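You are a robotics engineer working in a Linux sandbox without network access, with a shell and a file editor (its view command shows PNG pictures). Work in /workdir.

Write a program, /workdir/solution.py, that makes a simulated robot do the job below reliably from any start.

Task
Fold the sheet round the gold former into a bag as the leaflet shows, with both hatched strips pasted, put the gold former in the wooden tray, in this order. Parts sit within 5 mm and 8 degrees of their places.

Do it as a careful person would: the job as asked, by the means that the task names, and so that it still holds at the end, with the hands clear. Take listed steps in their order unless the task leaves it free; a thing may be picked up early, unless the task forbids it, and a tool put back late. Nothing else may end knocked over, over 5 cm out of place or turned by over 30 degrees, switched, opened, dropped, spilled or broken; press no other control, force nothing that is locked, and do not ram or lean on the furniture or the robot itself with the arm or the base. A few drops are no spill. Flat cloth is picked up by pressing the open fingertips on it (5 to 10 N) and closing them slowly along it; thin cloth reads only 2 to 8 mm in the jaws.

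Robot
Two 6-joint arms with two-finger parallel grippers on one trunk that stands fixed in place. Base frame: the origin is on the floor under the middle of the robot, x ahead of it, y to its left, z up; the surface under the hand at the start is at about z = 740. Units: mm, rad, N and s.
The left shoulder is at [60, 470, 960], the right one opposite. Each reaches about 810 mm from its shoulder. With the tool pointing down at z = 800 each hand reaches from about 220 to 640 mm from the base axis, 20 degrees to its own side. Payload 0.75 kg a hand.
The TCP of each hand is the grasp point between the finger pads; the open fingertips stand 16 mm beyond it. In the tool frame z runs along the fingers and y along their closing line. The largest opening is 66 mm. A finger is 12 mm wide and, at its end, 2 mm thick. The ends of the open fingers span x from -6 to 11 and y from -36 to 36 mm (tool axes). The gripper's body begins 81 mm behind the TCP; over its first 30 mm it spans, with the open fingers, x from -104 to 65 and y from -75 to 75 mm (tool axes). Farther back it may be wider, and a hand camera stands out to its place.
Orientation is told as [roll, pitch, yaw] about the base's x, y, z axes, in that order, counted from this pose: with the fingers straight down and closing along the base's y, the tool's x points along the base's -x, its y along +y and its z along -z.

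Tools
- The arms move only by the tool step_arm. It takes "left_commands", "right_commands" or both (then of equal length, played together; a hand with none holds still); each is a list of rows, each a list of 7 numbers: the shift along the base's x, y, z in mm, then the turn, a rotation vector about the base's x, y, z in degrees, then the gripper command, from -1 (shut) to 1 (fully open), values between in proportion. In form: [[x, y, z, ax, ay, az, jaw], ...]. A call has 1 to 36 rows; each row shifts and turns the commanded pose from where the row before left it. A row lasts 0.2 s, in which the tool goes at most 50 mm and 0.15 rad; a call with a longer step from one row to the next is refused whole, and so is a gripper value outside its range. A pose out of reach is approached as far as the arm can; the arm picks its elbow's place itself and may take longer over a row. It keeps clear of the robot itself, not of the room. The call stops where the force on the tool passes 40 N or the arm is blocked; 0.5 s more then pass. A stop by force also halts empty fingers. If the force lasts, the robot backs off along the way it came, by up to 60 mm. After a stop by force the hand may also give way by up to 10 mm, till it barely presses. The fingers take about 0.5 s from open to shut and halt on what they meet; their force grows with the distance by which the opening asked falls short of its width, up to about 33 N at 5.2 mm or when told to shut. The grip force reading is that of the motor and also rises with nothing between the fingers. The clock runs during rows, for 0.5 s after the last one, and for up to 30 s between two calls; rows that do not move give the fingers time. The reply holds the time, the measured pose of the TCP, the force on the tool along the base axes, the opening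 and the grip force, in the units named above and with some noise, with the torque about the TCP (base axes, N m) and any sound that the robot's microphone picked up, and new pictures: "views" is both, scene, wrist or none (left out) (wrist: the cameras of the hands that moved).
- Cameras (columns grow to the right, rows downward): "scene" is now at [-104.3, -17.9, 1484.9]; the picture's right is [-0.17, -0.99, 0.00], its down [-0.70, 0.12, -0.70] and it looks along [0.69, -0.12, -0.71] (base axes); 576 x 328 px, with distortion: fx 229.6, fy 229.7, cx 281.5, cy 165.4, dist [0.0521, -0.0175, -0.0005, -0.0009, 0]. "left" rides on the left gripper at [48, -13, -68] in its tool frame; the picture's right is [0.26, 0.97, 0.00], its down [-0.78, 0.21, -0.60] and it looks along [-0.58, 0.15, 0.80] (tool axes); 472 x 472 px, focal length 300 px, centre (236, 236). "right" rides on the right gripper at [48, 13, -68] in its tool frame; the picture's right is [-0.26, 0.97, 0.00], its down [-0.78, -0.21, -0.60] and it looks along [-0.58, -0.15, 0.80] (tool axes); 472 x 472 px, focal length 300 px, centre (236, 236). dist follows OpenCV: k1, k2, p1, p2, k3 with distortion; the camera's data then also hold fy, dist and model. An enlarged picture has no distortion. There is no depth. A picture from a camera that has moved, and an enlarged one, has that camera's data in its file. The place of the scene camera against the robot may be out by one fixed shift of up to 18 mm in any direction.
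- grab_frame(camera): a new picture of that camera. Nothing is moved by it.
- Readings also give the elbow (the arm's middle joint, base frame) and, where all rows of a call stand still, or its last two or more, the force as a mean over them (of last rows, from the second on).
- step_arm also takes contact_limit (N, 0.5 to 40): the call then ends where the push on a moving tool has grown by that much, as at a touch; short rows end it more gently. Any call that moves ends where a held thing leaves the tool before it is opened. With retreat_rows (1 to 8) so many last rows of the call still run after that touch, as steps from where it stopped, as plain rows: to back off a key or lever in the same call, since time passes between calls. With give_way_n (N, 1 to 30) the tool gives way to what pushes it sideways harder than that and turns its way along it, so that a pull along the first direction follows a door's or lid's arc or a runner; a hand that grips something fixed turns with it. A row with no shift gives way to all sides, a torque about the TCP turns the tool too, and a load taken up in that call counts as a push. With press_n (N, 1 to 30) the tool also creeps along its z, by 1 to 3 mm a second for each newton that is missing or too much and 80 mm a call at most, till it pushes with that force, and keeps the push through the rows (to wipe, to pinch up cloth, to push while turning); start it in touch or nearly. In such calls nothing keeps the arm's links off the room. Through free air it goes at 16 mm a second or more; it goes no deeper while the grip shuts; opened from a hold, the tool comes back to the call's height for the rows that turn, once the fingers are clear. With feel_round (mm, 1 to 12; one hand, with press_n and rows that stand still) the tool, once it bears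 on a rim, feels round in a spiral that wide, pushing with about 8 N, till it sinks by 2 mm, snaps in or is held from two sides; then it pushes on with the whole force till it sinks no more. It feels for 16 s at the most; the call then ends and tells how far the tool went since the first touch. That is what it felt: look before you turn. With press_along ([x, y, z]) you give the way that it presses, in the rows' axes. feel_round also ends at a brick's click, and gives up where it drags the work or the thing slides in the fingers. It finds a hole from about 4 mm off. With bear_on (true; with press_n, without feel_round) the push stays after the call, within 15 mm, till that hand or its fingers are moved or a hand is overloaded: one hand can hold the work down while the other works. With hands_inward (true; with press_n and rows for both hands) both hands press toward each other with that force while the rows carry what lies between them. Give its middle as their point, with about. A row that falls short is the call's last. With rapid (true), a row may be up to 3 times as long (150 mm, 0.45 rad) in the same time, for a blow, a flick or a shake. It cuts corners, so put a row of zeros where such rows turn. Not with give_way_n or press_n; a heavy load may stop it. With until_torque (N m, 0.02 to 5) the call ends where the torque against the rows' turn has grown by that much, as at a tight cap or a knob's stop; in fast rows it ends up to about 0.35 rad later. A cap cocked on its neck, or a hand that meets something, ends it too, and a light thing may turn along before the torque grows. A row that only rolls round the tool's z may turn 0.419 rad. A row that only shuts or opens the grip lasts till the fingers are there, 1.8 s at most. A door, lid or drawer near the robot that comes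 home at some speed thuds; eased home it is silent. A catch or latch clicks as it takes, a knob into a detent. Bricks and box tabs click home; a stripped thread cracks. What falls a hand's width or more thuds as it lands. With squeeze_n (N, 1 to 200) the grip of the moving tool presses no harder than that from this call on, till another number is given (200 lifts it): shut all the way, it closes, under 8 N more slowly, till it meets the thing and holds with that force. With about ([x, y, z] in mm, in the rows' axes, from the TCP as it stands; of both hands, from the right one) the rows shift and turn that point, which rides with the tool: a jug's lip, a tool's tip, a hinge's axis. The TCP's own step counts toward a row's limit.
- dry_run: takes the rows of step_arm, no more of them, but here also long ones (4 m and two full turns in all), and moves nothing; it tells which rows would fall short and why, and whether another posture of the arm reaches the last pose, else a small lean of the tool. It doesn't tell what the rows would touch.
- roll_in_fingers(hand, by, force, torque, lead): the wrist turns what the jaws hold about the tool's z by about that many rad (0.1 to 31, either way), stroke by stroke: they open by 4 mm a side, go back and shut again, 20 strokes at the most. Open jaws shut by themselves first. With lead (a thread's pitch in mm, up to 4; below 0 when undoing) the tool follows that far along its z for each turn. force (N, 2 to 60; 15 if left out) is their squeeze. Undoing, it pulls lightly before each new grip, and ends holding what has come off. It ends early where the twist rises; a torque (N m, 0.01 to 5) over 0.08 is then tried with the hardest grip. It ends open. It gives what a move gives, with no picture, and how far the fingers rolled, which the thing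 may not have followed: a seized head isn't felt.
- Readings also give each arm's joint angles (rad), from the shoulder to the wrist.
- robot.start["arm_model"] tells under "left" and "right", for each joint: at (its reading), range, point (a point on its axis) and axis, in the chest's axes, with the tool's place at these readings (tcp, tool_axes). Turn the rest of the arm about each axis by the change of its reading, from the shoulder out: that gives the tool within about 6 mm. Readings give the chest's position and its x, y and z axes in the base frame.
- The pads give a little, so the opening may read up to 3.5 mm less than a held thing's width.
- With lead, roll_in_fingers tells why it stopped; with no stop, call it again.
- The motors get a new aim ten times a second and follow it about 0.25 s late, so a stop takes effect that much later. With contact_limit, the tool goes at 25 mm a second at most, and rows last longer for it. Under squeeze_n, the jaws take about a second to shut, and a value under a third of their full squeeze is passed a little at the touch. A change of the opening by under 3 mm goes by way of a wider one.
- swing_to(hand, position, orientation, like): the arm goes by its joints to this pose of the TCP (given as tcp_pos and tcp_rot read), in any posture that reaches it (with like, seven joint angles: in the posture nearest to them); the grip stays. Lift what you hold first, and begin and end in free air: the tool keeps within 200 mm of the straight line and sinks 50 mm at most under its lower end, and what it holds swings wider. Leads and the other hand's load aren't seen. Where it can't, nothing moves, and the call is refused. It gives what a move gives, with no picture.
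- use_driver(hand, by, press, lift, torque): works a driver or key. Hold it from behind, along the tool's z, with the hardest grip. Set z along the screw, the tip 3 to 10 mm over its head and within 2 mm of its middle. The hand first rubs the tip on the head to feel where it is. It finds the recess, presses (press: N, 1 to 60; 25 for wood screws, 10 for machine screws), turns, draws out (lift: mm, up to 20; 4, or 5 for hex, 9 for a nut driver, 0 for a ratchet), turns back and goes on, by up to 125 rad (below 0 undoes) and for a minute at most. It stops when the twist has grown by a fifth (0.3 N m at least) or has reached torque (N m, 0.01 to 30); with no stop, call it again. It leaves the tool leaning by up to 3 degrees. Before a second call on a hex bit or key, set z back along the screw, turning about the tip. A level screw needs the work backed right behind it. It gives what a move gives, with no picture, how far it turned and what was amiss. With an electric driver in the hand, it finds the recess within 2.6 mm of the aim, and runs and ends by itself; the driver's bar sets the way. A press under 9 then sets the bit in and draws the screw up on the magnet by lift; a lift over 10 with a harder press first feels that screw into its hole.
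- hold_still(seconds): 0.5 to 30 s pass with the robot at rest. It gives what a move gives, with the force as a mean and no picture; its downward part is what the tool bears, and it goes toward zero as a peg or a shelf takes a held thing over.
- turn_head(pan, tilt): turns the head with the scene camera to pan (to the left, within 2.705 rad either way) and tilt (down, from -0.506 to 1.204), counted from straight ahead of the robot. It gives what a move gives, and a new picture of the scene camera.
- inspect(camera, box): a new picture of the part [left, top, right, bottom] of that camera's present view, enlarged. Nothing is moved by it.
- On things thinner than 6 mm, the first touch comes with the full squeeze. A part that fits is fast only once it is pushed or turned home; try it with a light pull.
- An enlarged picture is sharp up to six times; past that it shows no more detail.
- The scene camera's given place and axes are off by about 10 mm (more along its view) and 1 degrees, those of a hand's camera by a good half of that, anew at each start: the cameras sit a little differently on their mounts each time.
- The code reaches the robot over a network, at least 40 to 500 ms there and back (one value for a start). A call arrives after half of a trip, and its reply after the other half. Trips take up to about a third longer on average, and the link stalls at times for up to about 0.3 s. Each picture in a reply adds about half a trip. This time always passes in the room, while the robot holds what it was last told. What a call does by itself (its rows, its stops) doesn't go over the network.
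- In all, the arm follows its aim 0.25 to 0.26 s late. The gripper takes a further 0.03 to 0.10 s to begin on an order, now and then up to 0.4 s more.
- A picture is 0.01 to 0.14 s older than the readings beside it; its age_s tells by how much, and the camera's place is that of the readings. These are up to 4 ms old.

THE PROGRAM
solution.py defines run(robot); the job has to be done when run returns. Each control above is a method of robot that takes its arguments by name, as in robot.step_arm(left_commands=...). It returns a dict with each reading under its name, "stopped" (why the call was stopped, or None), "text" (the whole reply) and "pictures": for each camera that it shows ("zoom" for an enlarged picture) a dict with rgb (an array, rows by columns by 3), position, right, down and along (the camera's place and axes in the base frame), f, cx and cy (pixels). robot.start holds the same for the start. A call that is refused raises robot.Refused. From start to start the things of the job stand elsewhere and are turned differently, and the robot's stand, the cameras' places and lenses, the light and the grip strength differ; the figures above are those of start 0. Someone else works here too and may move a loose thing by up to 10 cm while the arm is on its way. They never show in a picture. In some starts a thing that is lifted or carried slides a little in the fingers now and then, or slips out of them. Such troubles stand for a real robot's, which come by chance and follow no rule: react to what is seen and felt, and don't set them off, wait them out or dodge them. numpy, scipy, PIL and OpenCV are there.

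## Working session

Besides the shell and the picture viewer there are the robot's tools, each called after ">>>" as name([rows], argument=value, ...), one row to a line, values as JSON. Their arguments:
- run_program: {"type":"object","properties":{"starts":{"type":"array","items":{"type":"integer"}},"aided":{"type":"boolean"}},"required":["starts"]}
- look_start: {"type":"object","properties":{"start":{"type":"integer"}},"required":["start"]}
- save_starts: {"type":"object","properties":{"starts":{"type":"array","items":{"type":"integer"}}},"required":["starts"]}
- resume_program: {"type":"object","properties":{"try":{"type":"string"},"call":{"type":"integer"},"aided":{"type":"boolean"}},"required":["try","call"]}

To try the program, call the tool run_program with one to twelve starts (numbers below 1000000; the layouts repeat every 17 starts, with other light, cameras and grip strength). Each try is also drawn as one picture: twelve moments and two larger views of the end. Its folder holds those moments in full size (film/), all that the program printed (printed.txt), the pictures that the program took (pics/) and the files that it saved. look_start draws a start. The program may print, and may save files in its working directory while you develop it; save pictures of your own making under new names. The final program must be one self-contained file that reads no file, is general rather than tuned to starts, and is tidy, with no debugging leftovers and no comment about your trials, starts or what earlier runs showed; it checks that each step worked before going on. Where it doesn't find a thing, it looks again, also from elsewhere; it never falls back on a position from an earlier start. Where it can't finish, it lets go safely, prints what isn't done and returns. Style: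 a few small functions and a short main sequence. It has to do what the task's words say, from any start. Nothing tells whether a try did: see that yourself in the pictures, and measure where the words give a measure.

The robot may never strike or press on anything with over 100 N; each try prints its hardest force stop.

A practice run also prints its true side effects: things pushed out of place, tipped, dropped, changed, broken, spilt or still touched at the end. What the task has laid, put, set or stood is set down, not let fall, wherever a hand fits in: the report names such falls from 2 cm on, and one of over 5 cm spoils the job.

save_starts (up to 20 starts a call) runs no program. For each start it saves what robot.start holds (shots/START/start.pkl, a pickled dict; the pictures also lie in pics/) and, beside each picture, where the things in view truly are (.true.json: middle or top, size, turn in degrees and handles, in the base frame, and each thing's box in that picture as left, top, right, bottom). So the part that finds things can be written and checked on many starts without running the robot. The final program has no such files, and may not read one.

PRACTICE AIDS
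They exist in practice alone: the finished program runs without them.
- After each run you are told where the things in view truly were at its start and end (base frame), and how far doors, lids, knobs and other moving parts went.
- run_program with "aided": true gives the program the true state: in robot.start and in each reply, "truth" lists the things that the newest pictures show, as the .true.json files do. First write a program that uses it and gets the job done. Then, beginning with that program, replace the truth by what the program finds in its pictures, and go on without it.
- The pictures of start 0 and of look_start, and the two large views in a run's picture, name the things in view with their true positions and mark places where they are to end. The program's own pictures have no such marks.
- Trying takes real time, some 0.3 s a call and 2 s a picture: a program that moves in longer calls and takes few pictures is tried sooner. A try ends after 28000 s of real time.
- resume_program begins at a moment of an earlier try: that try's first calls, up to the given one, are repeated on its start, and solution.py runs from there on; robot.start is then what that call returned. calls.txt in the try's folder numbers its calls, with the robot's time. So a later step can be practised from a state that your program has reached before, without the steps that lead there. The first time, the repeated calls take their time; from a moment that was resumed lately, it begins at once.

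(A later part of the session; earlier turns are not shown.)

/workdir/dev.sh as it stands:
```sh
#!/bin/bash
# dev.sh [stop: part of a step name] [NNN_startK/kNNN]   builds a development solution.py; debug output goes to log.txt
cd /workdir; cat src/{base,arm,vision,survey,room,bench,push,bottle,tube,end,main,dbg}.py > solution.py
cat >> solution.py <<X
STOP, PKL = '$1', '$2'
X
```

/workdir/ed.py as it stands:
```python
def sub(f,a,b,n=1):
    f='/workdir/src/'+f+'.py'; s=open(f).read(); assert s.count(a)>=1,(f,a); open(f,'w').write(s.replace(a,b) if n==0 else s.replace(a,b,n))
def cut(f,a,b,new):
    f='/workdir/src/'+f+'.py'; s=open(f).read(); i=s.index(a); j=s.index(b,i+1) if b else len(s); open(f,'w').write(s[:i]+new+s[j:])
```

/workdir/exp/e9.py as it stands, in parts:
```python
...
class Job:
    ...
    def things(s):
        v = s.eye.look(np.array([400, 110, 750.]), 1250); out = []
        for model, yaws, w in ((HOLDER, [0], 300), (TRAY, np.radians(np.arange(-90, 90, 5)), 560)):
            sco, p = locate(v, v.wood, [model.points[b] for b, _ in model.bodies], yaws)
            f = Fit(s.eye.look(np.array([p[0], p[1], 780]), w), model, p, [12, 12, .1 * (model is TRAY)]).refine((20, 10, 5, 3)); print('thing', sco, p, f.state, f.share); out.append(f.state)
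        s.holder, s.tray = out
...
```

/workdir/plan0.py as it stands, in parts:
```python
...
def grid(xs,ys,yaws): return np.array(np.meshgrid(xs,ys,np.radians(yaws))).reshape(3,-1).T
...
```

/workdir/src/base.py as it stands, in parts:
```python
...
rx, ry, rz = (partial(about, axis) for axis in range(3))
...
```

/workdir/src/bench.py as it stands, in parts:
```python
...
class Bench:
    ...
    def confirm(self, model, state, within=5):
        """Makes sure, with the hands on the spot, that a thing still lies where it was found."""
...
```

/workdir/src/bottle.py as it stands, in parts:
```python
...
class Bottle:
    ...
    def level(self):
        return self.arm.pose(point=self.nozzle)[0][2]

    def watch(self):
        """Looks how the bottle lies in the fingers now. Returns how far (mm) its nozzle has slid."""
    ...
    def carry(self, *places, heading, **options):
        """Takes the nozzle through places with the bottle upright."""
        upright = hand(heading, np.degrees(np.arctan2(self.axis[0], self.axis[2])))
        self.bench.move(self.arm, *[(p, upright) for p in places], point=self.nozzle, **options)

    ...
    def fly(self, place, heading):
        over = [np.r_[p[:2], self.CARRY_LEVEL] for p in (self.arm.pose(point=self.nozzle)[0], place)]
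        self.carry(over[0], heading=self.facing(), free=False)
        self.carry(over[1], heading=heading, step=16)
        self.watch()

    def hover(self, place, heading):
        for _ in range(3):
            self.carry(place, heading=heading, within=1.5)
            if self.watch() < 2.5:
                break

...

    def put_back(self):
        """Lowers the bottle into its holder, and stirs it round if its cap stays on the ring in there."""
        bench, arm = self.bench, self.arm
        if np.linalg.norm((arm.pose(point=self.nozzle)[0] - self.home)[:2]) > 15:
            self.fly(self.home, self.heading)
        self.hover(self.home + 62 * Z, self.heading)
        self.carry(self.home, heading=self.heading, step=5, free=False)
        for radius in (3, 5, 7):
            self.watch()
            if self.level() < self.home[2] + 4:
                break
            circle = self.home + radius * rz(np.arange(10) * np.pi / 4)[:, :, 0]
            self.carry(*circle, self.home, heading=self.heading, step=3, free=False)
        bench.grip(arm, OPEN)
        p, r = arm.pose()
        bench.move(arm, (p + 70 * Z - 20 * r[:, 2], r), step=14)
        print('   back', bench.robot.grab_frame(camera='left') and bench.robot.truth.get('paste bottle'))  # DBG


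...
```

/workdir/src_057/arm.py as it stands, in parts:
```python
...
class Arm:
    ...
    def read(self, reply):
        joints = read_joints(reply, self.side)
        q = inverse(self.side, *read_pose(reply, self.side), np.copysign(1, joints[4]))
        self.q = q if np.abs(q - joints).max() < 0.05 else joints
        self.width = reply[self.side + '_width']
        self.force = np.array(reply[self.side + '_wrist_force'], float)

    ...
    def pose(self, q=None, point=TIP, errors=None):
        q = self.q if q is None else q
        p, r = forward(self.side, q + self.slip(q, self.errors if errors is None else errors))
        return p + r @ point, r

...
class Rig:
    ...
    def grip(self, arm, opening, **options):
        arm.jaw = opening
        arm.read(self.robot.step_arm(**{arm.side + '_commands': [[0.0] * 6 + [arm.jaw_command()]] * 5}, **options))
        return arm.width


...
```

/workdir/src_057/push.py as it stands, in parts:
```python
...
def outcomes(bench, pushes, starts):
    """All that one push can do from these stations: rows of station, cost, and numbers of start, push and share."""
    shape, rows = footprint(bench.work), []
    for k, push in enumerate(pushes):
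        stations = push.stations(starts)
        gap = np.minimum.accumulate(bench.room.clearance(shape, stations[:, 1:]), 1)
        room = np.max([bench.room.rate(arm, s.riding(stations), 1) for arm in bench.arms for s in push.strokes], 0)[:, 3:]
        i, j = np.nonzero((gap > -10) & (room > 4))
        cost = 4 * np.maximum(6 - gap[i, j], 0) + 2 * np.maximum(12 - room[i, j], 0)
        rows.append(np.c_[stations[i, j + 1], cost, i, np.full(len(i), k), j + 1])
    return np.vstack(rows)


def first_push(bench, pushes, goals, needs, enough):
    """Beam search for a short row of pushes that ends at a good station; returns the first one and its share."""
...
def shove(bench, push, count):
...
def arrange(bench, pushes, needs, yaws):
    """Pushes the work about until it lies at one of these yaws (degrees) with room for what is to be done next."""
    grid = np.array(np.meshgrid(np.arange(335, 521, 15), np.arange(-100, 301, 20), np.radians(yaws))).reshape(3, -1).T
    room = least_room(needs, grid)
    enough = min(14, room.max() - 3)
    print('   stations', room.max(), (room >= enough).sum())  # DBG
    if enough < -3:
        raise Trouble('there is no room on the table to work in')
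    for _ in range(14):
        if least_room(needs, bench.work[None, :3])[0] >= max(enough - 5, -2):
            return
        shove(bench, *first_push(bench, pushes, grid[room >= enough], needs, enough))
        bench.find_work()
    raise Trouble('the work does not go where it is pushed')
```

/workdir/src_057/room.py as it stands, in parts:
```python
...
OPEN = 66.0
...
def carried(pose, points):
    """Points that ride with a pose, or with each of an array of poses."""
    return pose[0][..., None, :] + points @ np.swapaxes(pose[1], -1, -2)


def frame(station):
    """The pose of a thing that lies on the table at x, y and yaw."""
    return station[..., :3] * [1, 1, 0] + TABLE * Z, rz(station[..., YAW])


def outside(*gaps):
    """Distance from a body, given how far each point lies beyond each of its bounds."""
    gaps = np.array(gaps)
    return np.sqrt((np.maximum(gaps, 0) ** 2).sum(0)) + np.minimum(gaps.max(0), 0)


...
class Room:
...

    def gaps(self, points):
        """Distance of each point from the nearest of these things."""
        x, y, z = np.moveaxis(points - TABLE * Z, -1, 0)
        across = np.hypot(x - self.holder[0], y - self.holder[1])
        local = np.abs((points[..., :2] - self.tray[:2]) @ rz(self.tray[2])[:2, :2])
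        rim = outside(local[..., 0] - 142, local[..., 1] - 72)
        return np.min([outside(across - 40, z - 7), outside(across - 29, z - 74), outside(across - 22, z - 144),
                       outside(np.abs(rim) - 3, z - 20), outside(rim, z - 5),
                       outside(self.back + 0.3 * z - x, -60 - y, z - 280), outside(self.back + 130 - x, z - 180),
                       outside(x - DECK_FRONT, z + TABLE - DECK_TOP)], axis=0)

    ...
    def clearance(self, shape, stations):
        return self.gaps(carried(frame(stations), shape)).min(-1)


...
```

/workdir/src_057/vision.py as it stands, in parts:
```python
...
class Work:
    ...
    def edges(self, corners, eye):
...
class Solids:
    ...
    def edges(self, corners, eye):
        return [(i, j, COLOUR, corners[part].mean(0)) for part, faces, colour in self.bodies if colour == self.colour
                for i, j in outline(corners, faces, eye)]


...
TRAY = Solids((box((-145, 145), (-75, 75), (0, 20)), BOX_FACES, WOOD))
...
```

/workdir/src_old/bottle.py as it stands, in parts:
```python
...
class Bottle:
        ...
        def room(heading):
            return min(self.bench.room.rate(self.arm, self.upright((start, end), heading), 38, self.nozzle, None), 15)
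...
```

View /workdir/m.png

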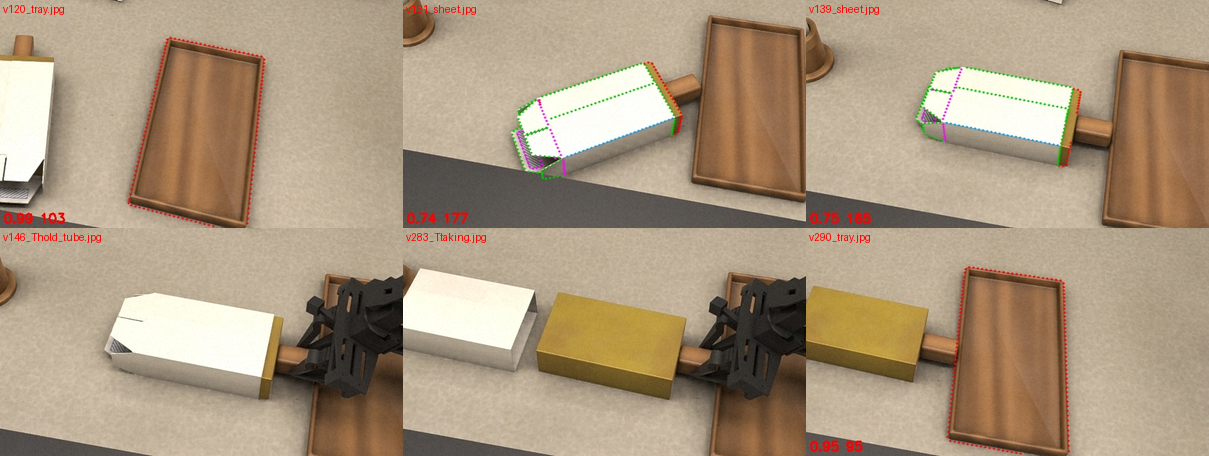

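```bash
cd /workdir; cat plan1.py; cat lib.py; sed -n '215,232p' runs/058_start4/calls.txt | cut -c1-200
```

```text
import time,sys,json,glob
for f in 'base arm vision survey room bench push bottle tube end dbg'.split(): exec(open(f'src/{f}.py').read())
def layout(s):
    th={}
    for f in glob.glob(f'shots/{s}/pics/*.true.json'):
        for x in json.load(open(f))['things']: th[x['name']]=x
    return {'truth':list(th.values())}
def mkarm(side):
    a=Arm.__new__(Arm); a.side=side; a.errors=np.zeros(13); a.q=a.aim=np.array([0,-.3,1.8,0,1.3,0]); a.jaw=66; return a
def setup(s,rng=None):
    r=layout(s); t=tdict(r); b=Bench.__new__(Bench); b.left,b.right=b.arms=mkarm('left'),mkarm('right'); b.work=true_flat(r); room=b.room=Room()
    room.holder=np.array(t['paste bottle']['centre']); room.tray=np.r_[t['wooden tray']['centre'][:2],np.radians(t['wooden tray']['yaw']+90)]
    if rng is not None:
        for a in b.arms: a.errors[:6]=rng.normal(size=6)*[.015,.015,.015,.03,.04,.06]
    room.back=max(540,WORK.corners(b.work)[:,0].max()); b.eye=type('E',(),{})(); b.eye.whole=type('E',(),{'pos':np.array([-104,20,1480.])})(); return b
def sim(b,pushes,needs,yaws,rng):
    log=[]
    def shove(bench,push,count):
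        st=push.stations(bench.work[:3])[:count+1]; g=bench.room.clearance(footprint(bench.work),st).min()
        bench.work[:3]=st[-1]+rng.normal(size=3)*[2.5,2.5,.025]; log.append(f'{pushes.index(push)}x{count}({g:.0f})')
    globals()['shove']=shove; b.find_work=lambda:None; t=time.time()
    try: arrange(b,pushes,needs,yaws); res='ok'
    except Trouble as e: res='FAIL '+str(e)[:25]
    return f"{res} {' '.join(log)} -> {(b.work[:3]*[1,1,57.3]).round()} room {least_room(needs,b.work[None,:3])[0]:.0f} {time.time()-t:.0f}s"
_p=print; print=lambda *a,**k:None
if __name__=='__main__':
  for s in map(int,sys.argv[1:]):
    rng=np.random.default_rng(s); b=setup(s%17,rng if s>16 else None)
    _p(s,(b.work[:3]*[1,1,57.3]).round(),sim(b,SHEET_PUSHES,tube_needs(b),np.r_[-30:31:10,150:211:10],rng))
    b.work[[L_SIDE,L_BACK,R_SIDE,R_BACK]]=np.pi/2
    _p('      ',sim(b,TUBE_PUSHES,end_needs(b),np.r_[-120:-49:10],rng),flush=True)
import time,sys,json,glob
for f in 'base arm vision survey room bench push bottle tube end main dbg'.split(): exec(open(f'/workdir/src/{f}.py').read())
class Fk: start={}; Refused=0
def pic(p):
    p=p.replace('.png',''); d=json.load(open(p+'.json')); d['rgb']=cv2.imread(p+'.png')[...,::-1].copy(); return d
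def load(p,b=None,bend=1):
    if p.endswith('npz'):
        d=dict(np.load(p)); v=View(d); v.state=d['state']; return v
    v=View(pic(p))
    if b is None: return v
    if 'zoom' in p: v.pos,v.axes=b.eye.camera(None,b.eye.errors); return v
    A=b.left if 'left' in p else b.right; r=v.axes@A.mount[1].T; q=inverse(A.side,v.pos-r@A.mount[0],r,bend); v.pos,v.axes=A.camera(q,A.errors); return v
def masks(v):
    o=v.rgb.copy(); o[v.gold]=255,255,0; o[v.wood]=255,0,0; o[v.dark]=0,0,120; return o
215 611.9 s step_arm
216 612.3 s grab_frame
217 613.1 s inspect
218 615.5 s step_arm
219 617.3 s step_arm
220 617.8 s grab_frame
221 622.2 s step_arm
222 622.6 s grab_frame
223 627.3 s step_arm
224 627.7 s grab_frame
225 634.4 s step_arm
226 634.8 s grab_frame
227 641.9 s step_arm
228 644.0 s step_arm
229 647.0 s step_arm
230 647.4 s grab_frame
231 648.1 s inspect
232 649.9 s hold_still
```

```bash
cd /workdir
cat > e.py <<'X'
from ed import *
sub('src/room.py', '''    def gaps(self, points):
        """Distance of each point from the nearest of these things."""''', '''    def gaps(self, points, floor=5):
        """Distance of each point from the nearest of these things, with the tray filled up to floor."""''')
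sub('src/room.py', "outside(rim, z - 5),", "outside(rim, z - floor),")
sub('src/room.py', "return self.gaps(carried(frame(stations), shape)).min(-1)", "return self.gaps(carried(frame(stations), shape), floor=45).min(-1)")
X
python e.py; (python plan1.py 0 1 2 3 4 5 > p1.txt & python plan1.py 6 7 8 9 10 11 > p2.txt & python plan1.py 12 13 14 15 16 > p3.txt & wait); cat p1.txt p2.txt p3.txt; nproc
```

```text
0 [352. 237.   2.] ok 4x8(4) -> [356. 157.   3.] room 19 3s
       ok 5x9(36) 3x5(36) -> [379. 108. -81.] room 20 2s
1 [397. 165.  27.] ok 5x2(0) 0x6(-0) -> [340. 143.  16.] room 15 2s
       ok 5x8(15) 3x6(16) 5x3(18) -> [353. 111. -85.] room 20 3s
2 [ 441.  115. -141.] ok 3x9(6) -> [ 463.   16. -195.] room 20 5s
       ok 2x9(28) 6x8(34) -> [391. -17. -91.] room 20 3s
3 [ 461.  129. -128.] ok 7x10(8) 5x7(20) -> [ 384.   73. -170.] room 20 6s
       ok 2x9(16) 6x4(16) -> [392.  21. -93.] room 20 2s
4 [348. 166.  -4.] ok 2x2(11) -> [346. 176.  10.] room 9 2s
       ok 5x8(17) 3x5(6) -> [374. 137. -70.] room 4 3s
5 [410.  79.  70.] ok 2x12(8) 6x5(7) -> [375. 115. 172.] room 20 4s
       ok 2x11(26) 6x6(19) -> [352.  42. 273.] room 19 2s
6 [387. 248. -59.] ok 6x11(-3) -> [337. 145.   3.] room 19 4s
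       ok 5x6(19) 3x10(17) -> [421. 152. -91.] room 15 3s
7 [419. 119. -57.] ok 6x3(9) 2x5(29) -> [402. 120. -11.] room 19 5s
       ok 3x3(51) 5x10(52) -> [336. 112. -90.] room 18 3s
8 [ 408.  120. -163.] ok  -> [ 408.  120. -163.] room 8 2s
       ok 2x5(19) 6x5(15) -> [ 378.  100. -105.] room 12 3s
9 [ 359.    3. -164.] ok 4x4(9) -> [ 346.   42. -167.] room 14 3s
       ok 1x10(22) 6x8(43) 2x7(17) -> [379.   5. -76.] room 18 4s
10 [ 481.   98. -145.] ok 5x4(8) 7x7(46) -> [ 402.  102. -170.] room 20 5s
       ok 2x7(36) 6x6(35) -> [371.  71. -92.] room 20 2s
11 [330. 203.  -7.] ok 6x3(12) -> [331. 172.  13.] room 9 1s
       ok 5x9(-1) 3x6(-3) -> [371. 128. -77.] room 8 2s
12 [ 371.  152. -125.] ok 5x3(8) 3x8(17) -> [ 383.   83. -192.] room 11 3s
       ok 2x10(32) 6x7(28) -> [338.  24. -89.] room 15 2s
13 [ 439.  254. -151.] ok 3x6(8) 4x3(6) 7x10(17) -> [ 364.  222. -186.] room 9 5s
       ok 6x3(38) 2x10(8) 6x2(9) -> [398. 197. -98.] room 13 3s
14 [437. 225. 168.] ok 1x9(8) -> [419. 135. 165.] room 15 3s
       ok 2x9(30) 6x6(28) -> [371.  92. 259.] room 20 2s
15 [380.  83.  63.] ok 5x6(3) 3x3(23) -> [386.  93.  10.] room 20 4s
       ok 5x10(29) 3x4(62) -> [399.  36. -75.] room 20 2s
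16 [377. 256.  89.] ok 0x12(12) 2x9(-10) 6x5(-1) -> [358. 173. 172.] room 17 4s
       ok 2x11(32) 6x3(34) -> [365. 104. 256.] room 20 2s
2Traceback (most recent call last):
  File "/workdir/e.py", line 2, in <module>
    sub('src/room.py', '''    def gaps(self, points):
    ~~~^^^^^^^^^^^^^^^^^^^^^^^^^^^^^^^^^^^^^^^^^^^^^^
            """Distance of each point from the nearest of these things."""''', '''    def gaps(self, points, floor=5):
            ^^^^^^^^^^^^^^^^^^^^^^^^^^^^^^^^^^^^^^^^^^^^^^^^^^^^^^^^^^^^^^^^^^^^^^^^^^^^^^^^^^^^^^^^^^^^^^^^^^^^^^^^^^
            """Distance of each point from the nearest of these things, with the tray filled up to floor."""''')
            ^^^^^^^^^^^^^^^^^^^^^^^^^^^^^^^^^^^^^^^^^^^^^^^^^^^^^^^^^^^^^^^^^^^^^^^^^^^^^^^^^^^^^^^^^^^^^^^^^^^^
  File "/workdir/ed.py", line 2, in sub
    f='/workdir/src/'+f+'.py'; s=open(f).read(); assert s.count(a)>=1,(f,a); open(f,'w').write(s.replace(a,b) if n==0 else s.replace(a,b,n))
                                 ~~~~^^^
FileNotFoundError: [Errno 2] No such file or directory: '/workdir/src/src/room.py.py'
```

```bash
cd /workdir; cat > e.py <<'X'
from ed import *
sub('room', '''    def gaps(self, points):
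        """Distance of each point from the nearest of these things."""''', '''    def gaps(self, points, floor=5):
        """Distance of each point from the nearest of these things, with the tray filled up to floor."""''')
sub('room', "outside(rim, z - 5),", "outside(rim, z - floor),")
sub('room', "return self.gaps(carried(frame(stations), shape)).min(-1)", "return self.gaps(carried(frame(stations), shape), floor=20).min(-1)")
sub('push', "(gap > -10)", "(gap > -6)")
X
python e.py; (python plan1.py 0 1 2 3 4 5 6 7 8 > p1.txt & python plan1.py 9 10 11 12 13 14 15 16 > p3.txt & wait); cat p1.txt p3.txt
```

```text
0 [352. 237.   2.] ok 4x8(4) -> [356. 157.   3.] room 19 1s
       ok 5x9(36) 3x5(36) -> [379. 108. -81.] room 20 1s
1 [397. 165.  27.] ok 5x2(0) 0x6(-0) -> [340. 143.  16.] room 15 1s
       ok 5x8(15) 3x6(16) 5x3(18) -> [353. 111. -85.] room 20 2s
2 [ 441.  115. -141.] ok 3x9(6) -> [ 463.   16. -195.] room 20 3s
       ok 2x9(28) 6x8(34) -> [391. -17. -91.] room 20 2s
3 [ 461.  129. -128.] ok 7x10(8) 5x7(20) -> [ 384.   73. -170.] room 20 3s
       ok 2x9(16) 6x4(16) -> [392.  21. -93.] room 20 1s
4 [348. 166.  -4.] ok 2x2(11) -> [346. 176.  10.] room 9 1s
       ok 5x8(17) 3x5(6) -> [374. 137. -70.] room 4 2s
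5 [410.  79.  70.] ok 2x12(8) 6x5(7) -> [375. 115. 172.] room 20 3s
       ok 2x11(26) 6x6(19) -> [352.  42. 273.] room 19 1s
6 [387. 248. -59.] ok 6x11(-3) -> [337. 145.   3.] room 19 2s
       ok 5x6(19) 3x10(17) -> [421. 152. -91.] room 15 1s
7 [419. 119. -57.] ok 6x3(9) 2x5(29) -> [402. 120. -11.] room 19 3s
       ok 3x3(51) 5x10(52) -> [336. 112. -90.] room 18 2s
8 [ 408.  120. -163.] ok  -> [ 408.  120. -163.] room 8 1s
       ok 2x5(19) 6x5(15) -> [ 378.  100. -105.] room 12 1s
9 [ 359.    3. -164.] ok 4x4(9) -> [ 346.   42. -167.] room 14 1s
       ok 1x10(22) 6x8(43) 2x7(17) -> [379.   5. -76.] room 18 2s
10 [ 481.   98. -145.] ok 5x4(8) 7x7(46) -> [ 402.  102. -170.] room 20 3s
       ok 2x7(36) 6x6(35) -> [371.  71. -92.] room 20 1s
11 [330. 203.  -7.] ok 6x3(12) -> [331. 172.  13.] room 9 1s
       ok 5x7(14) 3x5(10) 5x8(7) 1x7(7) -> [ 355.  123. -108.] room 3 3s
12 [ 371.  152. -125.] ok 5x3(8) 3x8(17) -> [ 383.   83. -192.] room 11 2s
       ok 2x10(32) 6x7(28) -> [338.  24. -89.] room 15 1s
13 [ 439.  254. -151.] ok 3x6(8) 4x3(6) 7x10(17) -> [ 364.  222. -186.] room 9 2s
       ok 6x3(38) 2x10(8) 6x2(9) -> [398. 197. -98.] room 13 3s
14 [437. 225. 168.] ok 1x9(8) -> [419. 135. 165.] room 15 2s
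       ok 2x9(30) 6x6(28) -> [371.  92. 259.] room 20 1s
15 [380.  83.  63.] ok 5x6(3) 3x3(23) -> [386.  93.  10.] room 20 2s
       ok 5x10(29) 3x4(62) -> [399.  36. -75.] room 20 1s
16 [377. 256.  89.] ok 0x12(12) 3x2(3) 5x10(-2) 3x4(8) -> [387. 156.  -9.] room 20 4s
       ok 0x3(10) 5x7(31) 3x5(31) -> [375. 136. -83.] room 11 2s
```

```bash
cd /workdir; cat ed.py; cat > e.py <<'X'
from ed import *
s=open('src/bottle.py').read()
a=s.index('    def put_back(self):'); b=s.index('        bench.grip(arm, OPEN)\n        p, r = arm.pose()')
s=s[:a]+'''    def put_back(self):
        """Lowers the bottle into its holder. If its cap lands on the ring in there, it is tried a little aside."""
        bench, arm = self.bench, self.arm
        if np.linalg.norm((arm.pose(point=self.nozzle)[0] - self.home)[:2]) > 15:
            self.fly(self.home, self.heading)
        self.hover(self.home + 62 * Z, self.heading)
        for k in range(14):
            place = self.home + np.sqrt(k) * rz(2.4 * k)[:, 0]
            self.carry(place + 27 * Z, place + 11 * Z, heading=self.heading, step=5, free=False)
            self.watch()
            if self.level() < self.home[2] + 15.5:
                self.carry(place, heading=self.heading, step=4, free=False)
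                break
'''+s[b:]
open('src/bottle.py','w').write(s)
sub('push', '''        shove(bench, *first_push(bench, pushes, grid[room >= enough], needs, enough))
''','''        shove(bench, *first_push(bench, pushes, grid[room >= enough], needs, enough))
        bench.confirm(TRAY, bench.room.tray, within=12)
''')
X
python e.py
cat > final.sh <<'X'
#!/bin/bash
# builds the tidy single file
cd /workdir; cat src/{head,base,arm,vision,survey,room,bench,push,bottle,tube,end,main}.py | grep -v '# DBG' > ${1:-solution.py}
python -m py_compile ${1:-solution.py} && wc -l ${1:-solution.py}
X
chmod +x final.sh
cat > src/head.py <<'X'
"""Folds the scored sheet round the gold former into a pasted bag, then puts the former in the wooden tray.

The arms are soft and their readings are off, so they are first gauged against the cameras. All places come from
pictures, by laying wire models on their edges. Units are mm, rad and N unless a docstring says degrees.
"""
X
./final.sh /tmp/f.py; python -m pyflakes /tmp/f.py; awk 'length>120' /tmp/f.py; ./dev.sh
```

```text
def sub(f,a,b,n=1):
    f='/workdir/src/'+f+'.py'; s=open(f).read(); assert s.count(a)>=1,(f,a); open(f,'w').write(s.replace(a,b) if n==0 else s.replace(a,b,n))
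def cut(f,a,b,new):
    f='/workdir/src/'+f+'.py'; s=open(f).read(); i=s.index(a); j=s.index(b,i+1) if b else len(s); open(f,'w').write(s[:i]+new+s[j:])
1751 /tmp/f.py
        """The value of one unknown at which the edges that it moves, and the gold that it hides, suit the picture best."""
            self.bodies.append((slice(first, first + len(points)), [tuple(first + k for k in f) for f in faces], colour))
        room = np.max([bench.room.rate(arm, s.riding(stations), 1) for arm in bench.arms for s in push.strokes], 0)[:, 3:]
    """A stroke across the left (1) or the right (-1) wing. Each key is a distance from the middle, a height and a tilt."""
            partial(room.best, bench.left, hooks(87, -86, -30)), partial(room.best, bench.left, [*map(blade_reach, BLADE_ROLLS)]),
python3.13: No module named pyflakes
```

>>> run_program(starts=[28,33,17], aided=true)

```text
start 28: the program ran to its end; ended at 144 s after 67 calls; force stops 0; side effects: none; picture: runs/059_start28/film.png
truly, at the start (base frame, mm): white scored sheet middle [330.0, 203.0, 740.0], turned -97.0 degrees; gold former middle [364.0, 199.0, 765.0], turned -97.0 degrees; tray top [395.0, -82.0, 745.0], turned -72.0 degrees; paste bottle middle [380.0, 430.0, 821.0], turned -90.0 degrees; white scored sheet left back flap middle [347.0, 330.0, 760.0], turned to 6.4 degrees (shut 90.0, open 0.0); white scored sheet left side flap middle [341.0, 277.0, 745.0], turned to 11.4 degrees (shut 90.0, open 0.0); white scored sheet left point flap middle [251.0, 340.0, 759.0], turned to -0.0 degrees (shut 90.0, open 0.0); white scored sheet left tuck flap middle [248.0, 289.0, 745.0], turned to -0.0 degrees (shut 90.0, open 0.0); white scored sheet right back flap middle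 [315.0, 75.0, 760.0], turned to 6.4 degrees (shut 90.0, open 0.0); wooden tray middle [395.0, -82.0, 750.0], turned -72.0 degrees; white scored sheet bottom flap middle [229.0, 216.0, 748.0], turned to 19.9 degrees (shut 90.0, open 0.0); white scored sheet right side flap middle [322.0, 128.0, 746.0], turned to 11.4 degrees (shut 90.0, open 0.0); white scored sheet right point flap middle [219.0, 89.0, 759.0], turned to -0.0 degrees (shut 90.0, open 0.0); white scored sheet right tuck flap middle [229.0, 140.0, 746.0], turned to -0.0 degrees (shut 90.0, open 0.0); leaflet middle [725.0, 116.0, 873.0], turned -92.0 degrees
truly, at the end (base frame, mm): white scored sheet middle [330.0, 203.0, 740.0], turned -97.0 degrees; gold former middle [364.0, 199.0, 765.0], turned -97.0 degrees; tray top [395.0, -82.0, 745.0], turned -72.0 degrees; paste bottle middle [380.0, 430.0, 821.0], turned -90.0 degrees; white scored sheet left back flap middle [347.0, 330.0, 760.0], turned to 6.4 degrees (shut 90.0, open 0.0); white scored sheet left point flap middle [251.0, 340.0, 759.0], turned to -0.0 degrees (shut 90.0, open 0.0); white scored sheet left side flap middle [341.0, 277.0, 745.0], turned to 11.4 degrees (shut 90.0, open 0.0); white scored sheet left tuck flap middle [248.0, 289.0, 745.0], turned to -0.0 degrees (shut 90.0, open 0.0)
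truly, parts that move: white scored sheet left back flap turns from 90 (shut) to 0 (open) degrees: 6.4 at the start, 6.4 to 6.4 on the way, 6.4 at the end; white scored sheet left side flap turns from 90 (shut) to 0 (open) degrees: 11.4 at the start, 11.4 to 11.4 on the way, 11.4 at the end; white scored sheet left point flap turns from 90 (shut) to 0 (open) degrees: -0 at the start, -0 to -0 on the way, -0 at the end; white scored sheet left tuck flap turns from 90 (shut) to 0 (open) degrees: -0 at the start, -0 to -0 on the way, -0 at the end; white scored sheet right back flap turns from 90 (shut) to 0 (open) degrees: 6.4 at the start, 6.4 to 6.4 on the way, 6.4 at the end; white scored sheet bottom flap turns from 90 (shut) to 0 (open) degrees: 19.9 at the start, 19.9 to 19.9 on the way, 19.9 at the end; white scored sheet right side flap turns from 90 (shut) to 0 (open) degrees: 11.4 at the start, 11.4 to 11.4 on the way, 11.4 at the end; white scored sheet right point flap turns from 90 (shut) to 0 (open) degrees: -0 at the start, -0 to -0 on the way, -0 at the end
Trouble while gauging arms and cameras: no clear way for the left arm
Trouble while gauging arms and cameras: no clear way for the left arm
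Trouble while gauging arms and cameras: no clear way for the left arm
Trouble while gauging arms and cameras: no clear way for the left arm
Not done

start 33: the program ran to its end; ended at 124 s after 63 calls; force stops 0; side effects: none; picture: runs/059_start33/film.png
truly, at the start (base frame, mm): white scored sheet middle [377.0, 256.0, 740.0], turned -1.0 degrees; gold former middle [377.0, 290.0, 765.0], turned -1.0 degrees; tray top [358.0, -157.0, 745.0], turned -63.0 degrees; white scored sheet left point flap middle [250.0, 162.0, 759.0], turned to -0.0 degrees (shut 90.0, open 0.0); white scored sheet left tuck flap middle [302.0, 165.0, 745.0], turned to -0.0 degrees (shut 90.0, open 0.0); white scored sheet bottom flap middle [376.0, 154.0, 748.0], turned to 19.9 degrees (shut 90.0, open 0.0); wooden tray middle [358.0, -157.0, 750.0], turned -63.0 degrees; paste bottle middle [380.0, 480.0, 821.0], turned -90.0 degrees; white scored sheet right tuck flap middle [451.0, 163.0, 746.0], turned to -0.0 degrees (shut 90.0, open 0.0); white scored sheet left back flap middle [249.0, 259.0, 760.0], turned to 6.4 degrees (shut 90.0, open 0.0); white scored sheet left side flap middle [303.0, 258.0, 745.0], turned to 11.4 degrees (shut 90.0, open 0.0); white scored sheet right point flap middle [504.0, 159.0, 759.0], turned to -0.0 degrees (shut 90.0, open 0.0); white scored sheet right side flap middle [452.0, 257.0, 746.0], turned to 11.4 degrees (shut 90.0, open 0.0); white scored sheet right back flap middle [506.0, 256.0, 760.0], turned to 6.4 degrees (shut 90.0, open 0.0); leaflet middle [675.0, 254.0, 873.0], turned -85.0 degrees
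truly, at the end (base frame, mm): white scored sheet middle [377.0, 256.0, 740.0], turned -1.0 degrees; gold former middle [377.0, 290.0, 765.0], turned -1.0 degrees; tray top [358.0, -157.0, 745.0], turned -63.0 degrees; paste bottle middle [380.0, 480.0, 821.0], turned -90.0 degrees; white scored sheet right back flap middle [506.0, 256.0, 760.0], turned to 6.4 degrees (shut 90.0, open 0.0); white scored sheet right side flap middle [452.0, 257.0, 746.0], turned to 11.4 degrees (shut 90.0, open 0.0); white scored sheet left side flap middle [303.0, 258.0, 745.0], turned to 11.4 degrees (shut 90.0, open 0.0); white scored sheet left back flap middle [249.0, 259.0, 760.0], turned to 6.4 degrees (shut 90.0, open 0.0); leaflet middle [675.0, 254.0, 873.0], turned -85.0 degrees
truly, parts that move: white scored sheet left point flap turns from 90 (shut) to 0 (open) degrees: -0 at the start, -0 to -0 on the way, -0 at the end; white scored sheet left tuck flap turns from 90 (shut) to 0 (open) degrees: -0 at the start, -0 to -0 on the way, -0 at the end; white scored sheet bottom flap turns from 90 (shut) to 0 (open) degrees: 19.9 at the start, 19.9 to 19.9 on the way, 19.9 at the end; white scored sheet right tuck flap turns from 90 (shut) to 0 (open) degrees: -0 at the start, -0 to -0 on the way, -0 at the end; white scored sheet left back flap turns from 90 (shut) to 0 (open) degrees: 6.4 at the start, 6.4 to 6.4 on the way, 6.4 at the end; white scored sheet left side flap turns from 90 (shut) to 0 (open) degrees: 11.4 at the start, 11.4 to 11.4 on the way, 11.4 at the end; white scored sheet right point flap turns from 90 (shut) to 0 (open) degrees: -0 at the start, -0 to -0 on the way, -0 at the end; white scored sheet right side flap turns from 90 (shut) to 0 (open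) degrees: 11.4 at the start, 11.4 to 11.4 on the way, 11.4 at the end
Trouble while gauging arms and cameras: no clear way for the left arm
Trouble while gauging arms and cameras: no clear way for the left arm
Trouble while gauging arms and cameras: no clear way for the left arm
Trouble while gauging arms and cameras: no clear way for the left arm
Not done

start 17: the program ran to its end; ended at 937 s after 375 calls; force stops 0; side effects: none; picture: runs/059_start17/film.png
truly, at the start (base frame, mm): white scored sheet middle [352.0, 237.0, 740.0], turned -88.0 degrees; gold former middle [386.0, 238.0, 765.0], turned -88.0 degrees; tray top [466.0, -188.0, 745.0], turned -100.0 degrees; paste bottle middle [430.0, 430.0, 821.0], turned -90.0 degrees; white scored sheet left back flap middle [348.0, 365.0, 760.0], turned to 6.4 degrees (shut 90.0, open 0.0); white scored sheet right back flap middle [358.0, 107.0, 760.0], turned to 6.4 degrees (shut 90.0, open 0.0); white scored sheet left side flap middle [351.0, 311.0, 745.0], turned to 11.4 degrees (shut 90.0, open 0.0); white scored sheet left point flap middle [252.0, 359.0, 759.0], turned to -0.0 degrees (shut 90.0, open 0.0); white scored sheet right point flap middle [262.0, 105.0, 759.0], turned to -0.0 degrees (shut 90.0, open 0.0); white scored sheet left tuck flap middle [257.0, 307.0, 745.0], turned to -0.0 degrees (shut 90.0, open 0.0); white scored sheet right side flap middle [357.0, 162.0, 746.0], turned to 11.4 degrees (shut 90.0, open 0.0); white scored sheet right tuck flap middle [263.0, 158.0, 746.0], turned to -0.0 degrees (shut 90.0, open 0.0); white scored sheet bottom flap middle [250.0, 233.0, 748.0], turned to 19.9 degrees (shut 90.0, open 0.0); wooden tray middle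 [466.0, -188.0, 750.0], turned -100.0 degrees
truly, at the end (base frame, mm): white scored sheet middle [369.0, 91.0, 740.0], turned -167.0 degrees; gold former middle [376.0, 59.0, 765.0], turned -167.0 degrees; tray top [466.0, -188.0, 745.0], turned -100.0 degrees; paste bottle middle [432.0, 431.0, 821.0], turned -90.0 degrees; white scored sheet left point flap middle [371.0, 180.0, 776.0], turned to 63.9 degrees (shut 90.0, open 0.0); white scored sheet right point flap middle [329.0, 175.0, 780.0], turned to 48.5 degrees (shut 90.0, open 0.0); white scored sheet bottom flap middle [346.0, 190.0, 750.0], turned to 26.5 degrees (shut 90.0, open 0.0)
truly, parts that move: white scored sheet left back flap turns from 90 (shut) to 0 (open) degrees: 6.4 at the start, 6.4 to 90.8 on the way, 90.7 at the end; white scored sheet right back flap turns from 90 (shut) to 0 (open) degrees: 6.4 at the start, 5.4 to 90.9 on the way, 89.3 at the end; white scored sheet left side flap turns from 90 (shut) to 0 (open) degrees: 11.4 at the start, 11.4 to 91.7 on the way, 90.1 at the end; white scored sheet left point flap turns from 90 (shut) to 0 (open) degrees: -0 at the start, -0 to 90.6 on the way, 63.9 at the end; white scored sheet right point flap turns from 90 (shut) to 0 (open) degrees: -0 at the start, -0 to 90.6 on the way, 48.5 at the end; white scored sheet left tuck flap turns from 90 (shut) to 0 (open) degrees: -0 at the start, -0 to 89.9 on the way, 77.2 at the end; white scored sheet right side flap turns from 90 (shut) to 0 (open) degrees: 11.4 at the start, 9.5 to 91.6 on the way, 91.6 at the end; white scored sheet right tuck flap turns from 90 (shut) to 0 (open) degrees: -0 at the start, -0 to 89.9 on the way, 66.5 at the end
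Trouble while closing the bottom: the bottom flap springs open
Trouble while closing the bottom: the bottom flap springs open
Trouble while closing the bottom: the bottom flap springs open
Trouble while closing the bottom: the bottom flap springs open
Not done
```

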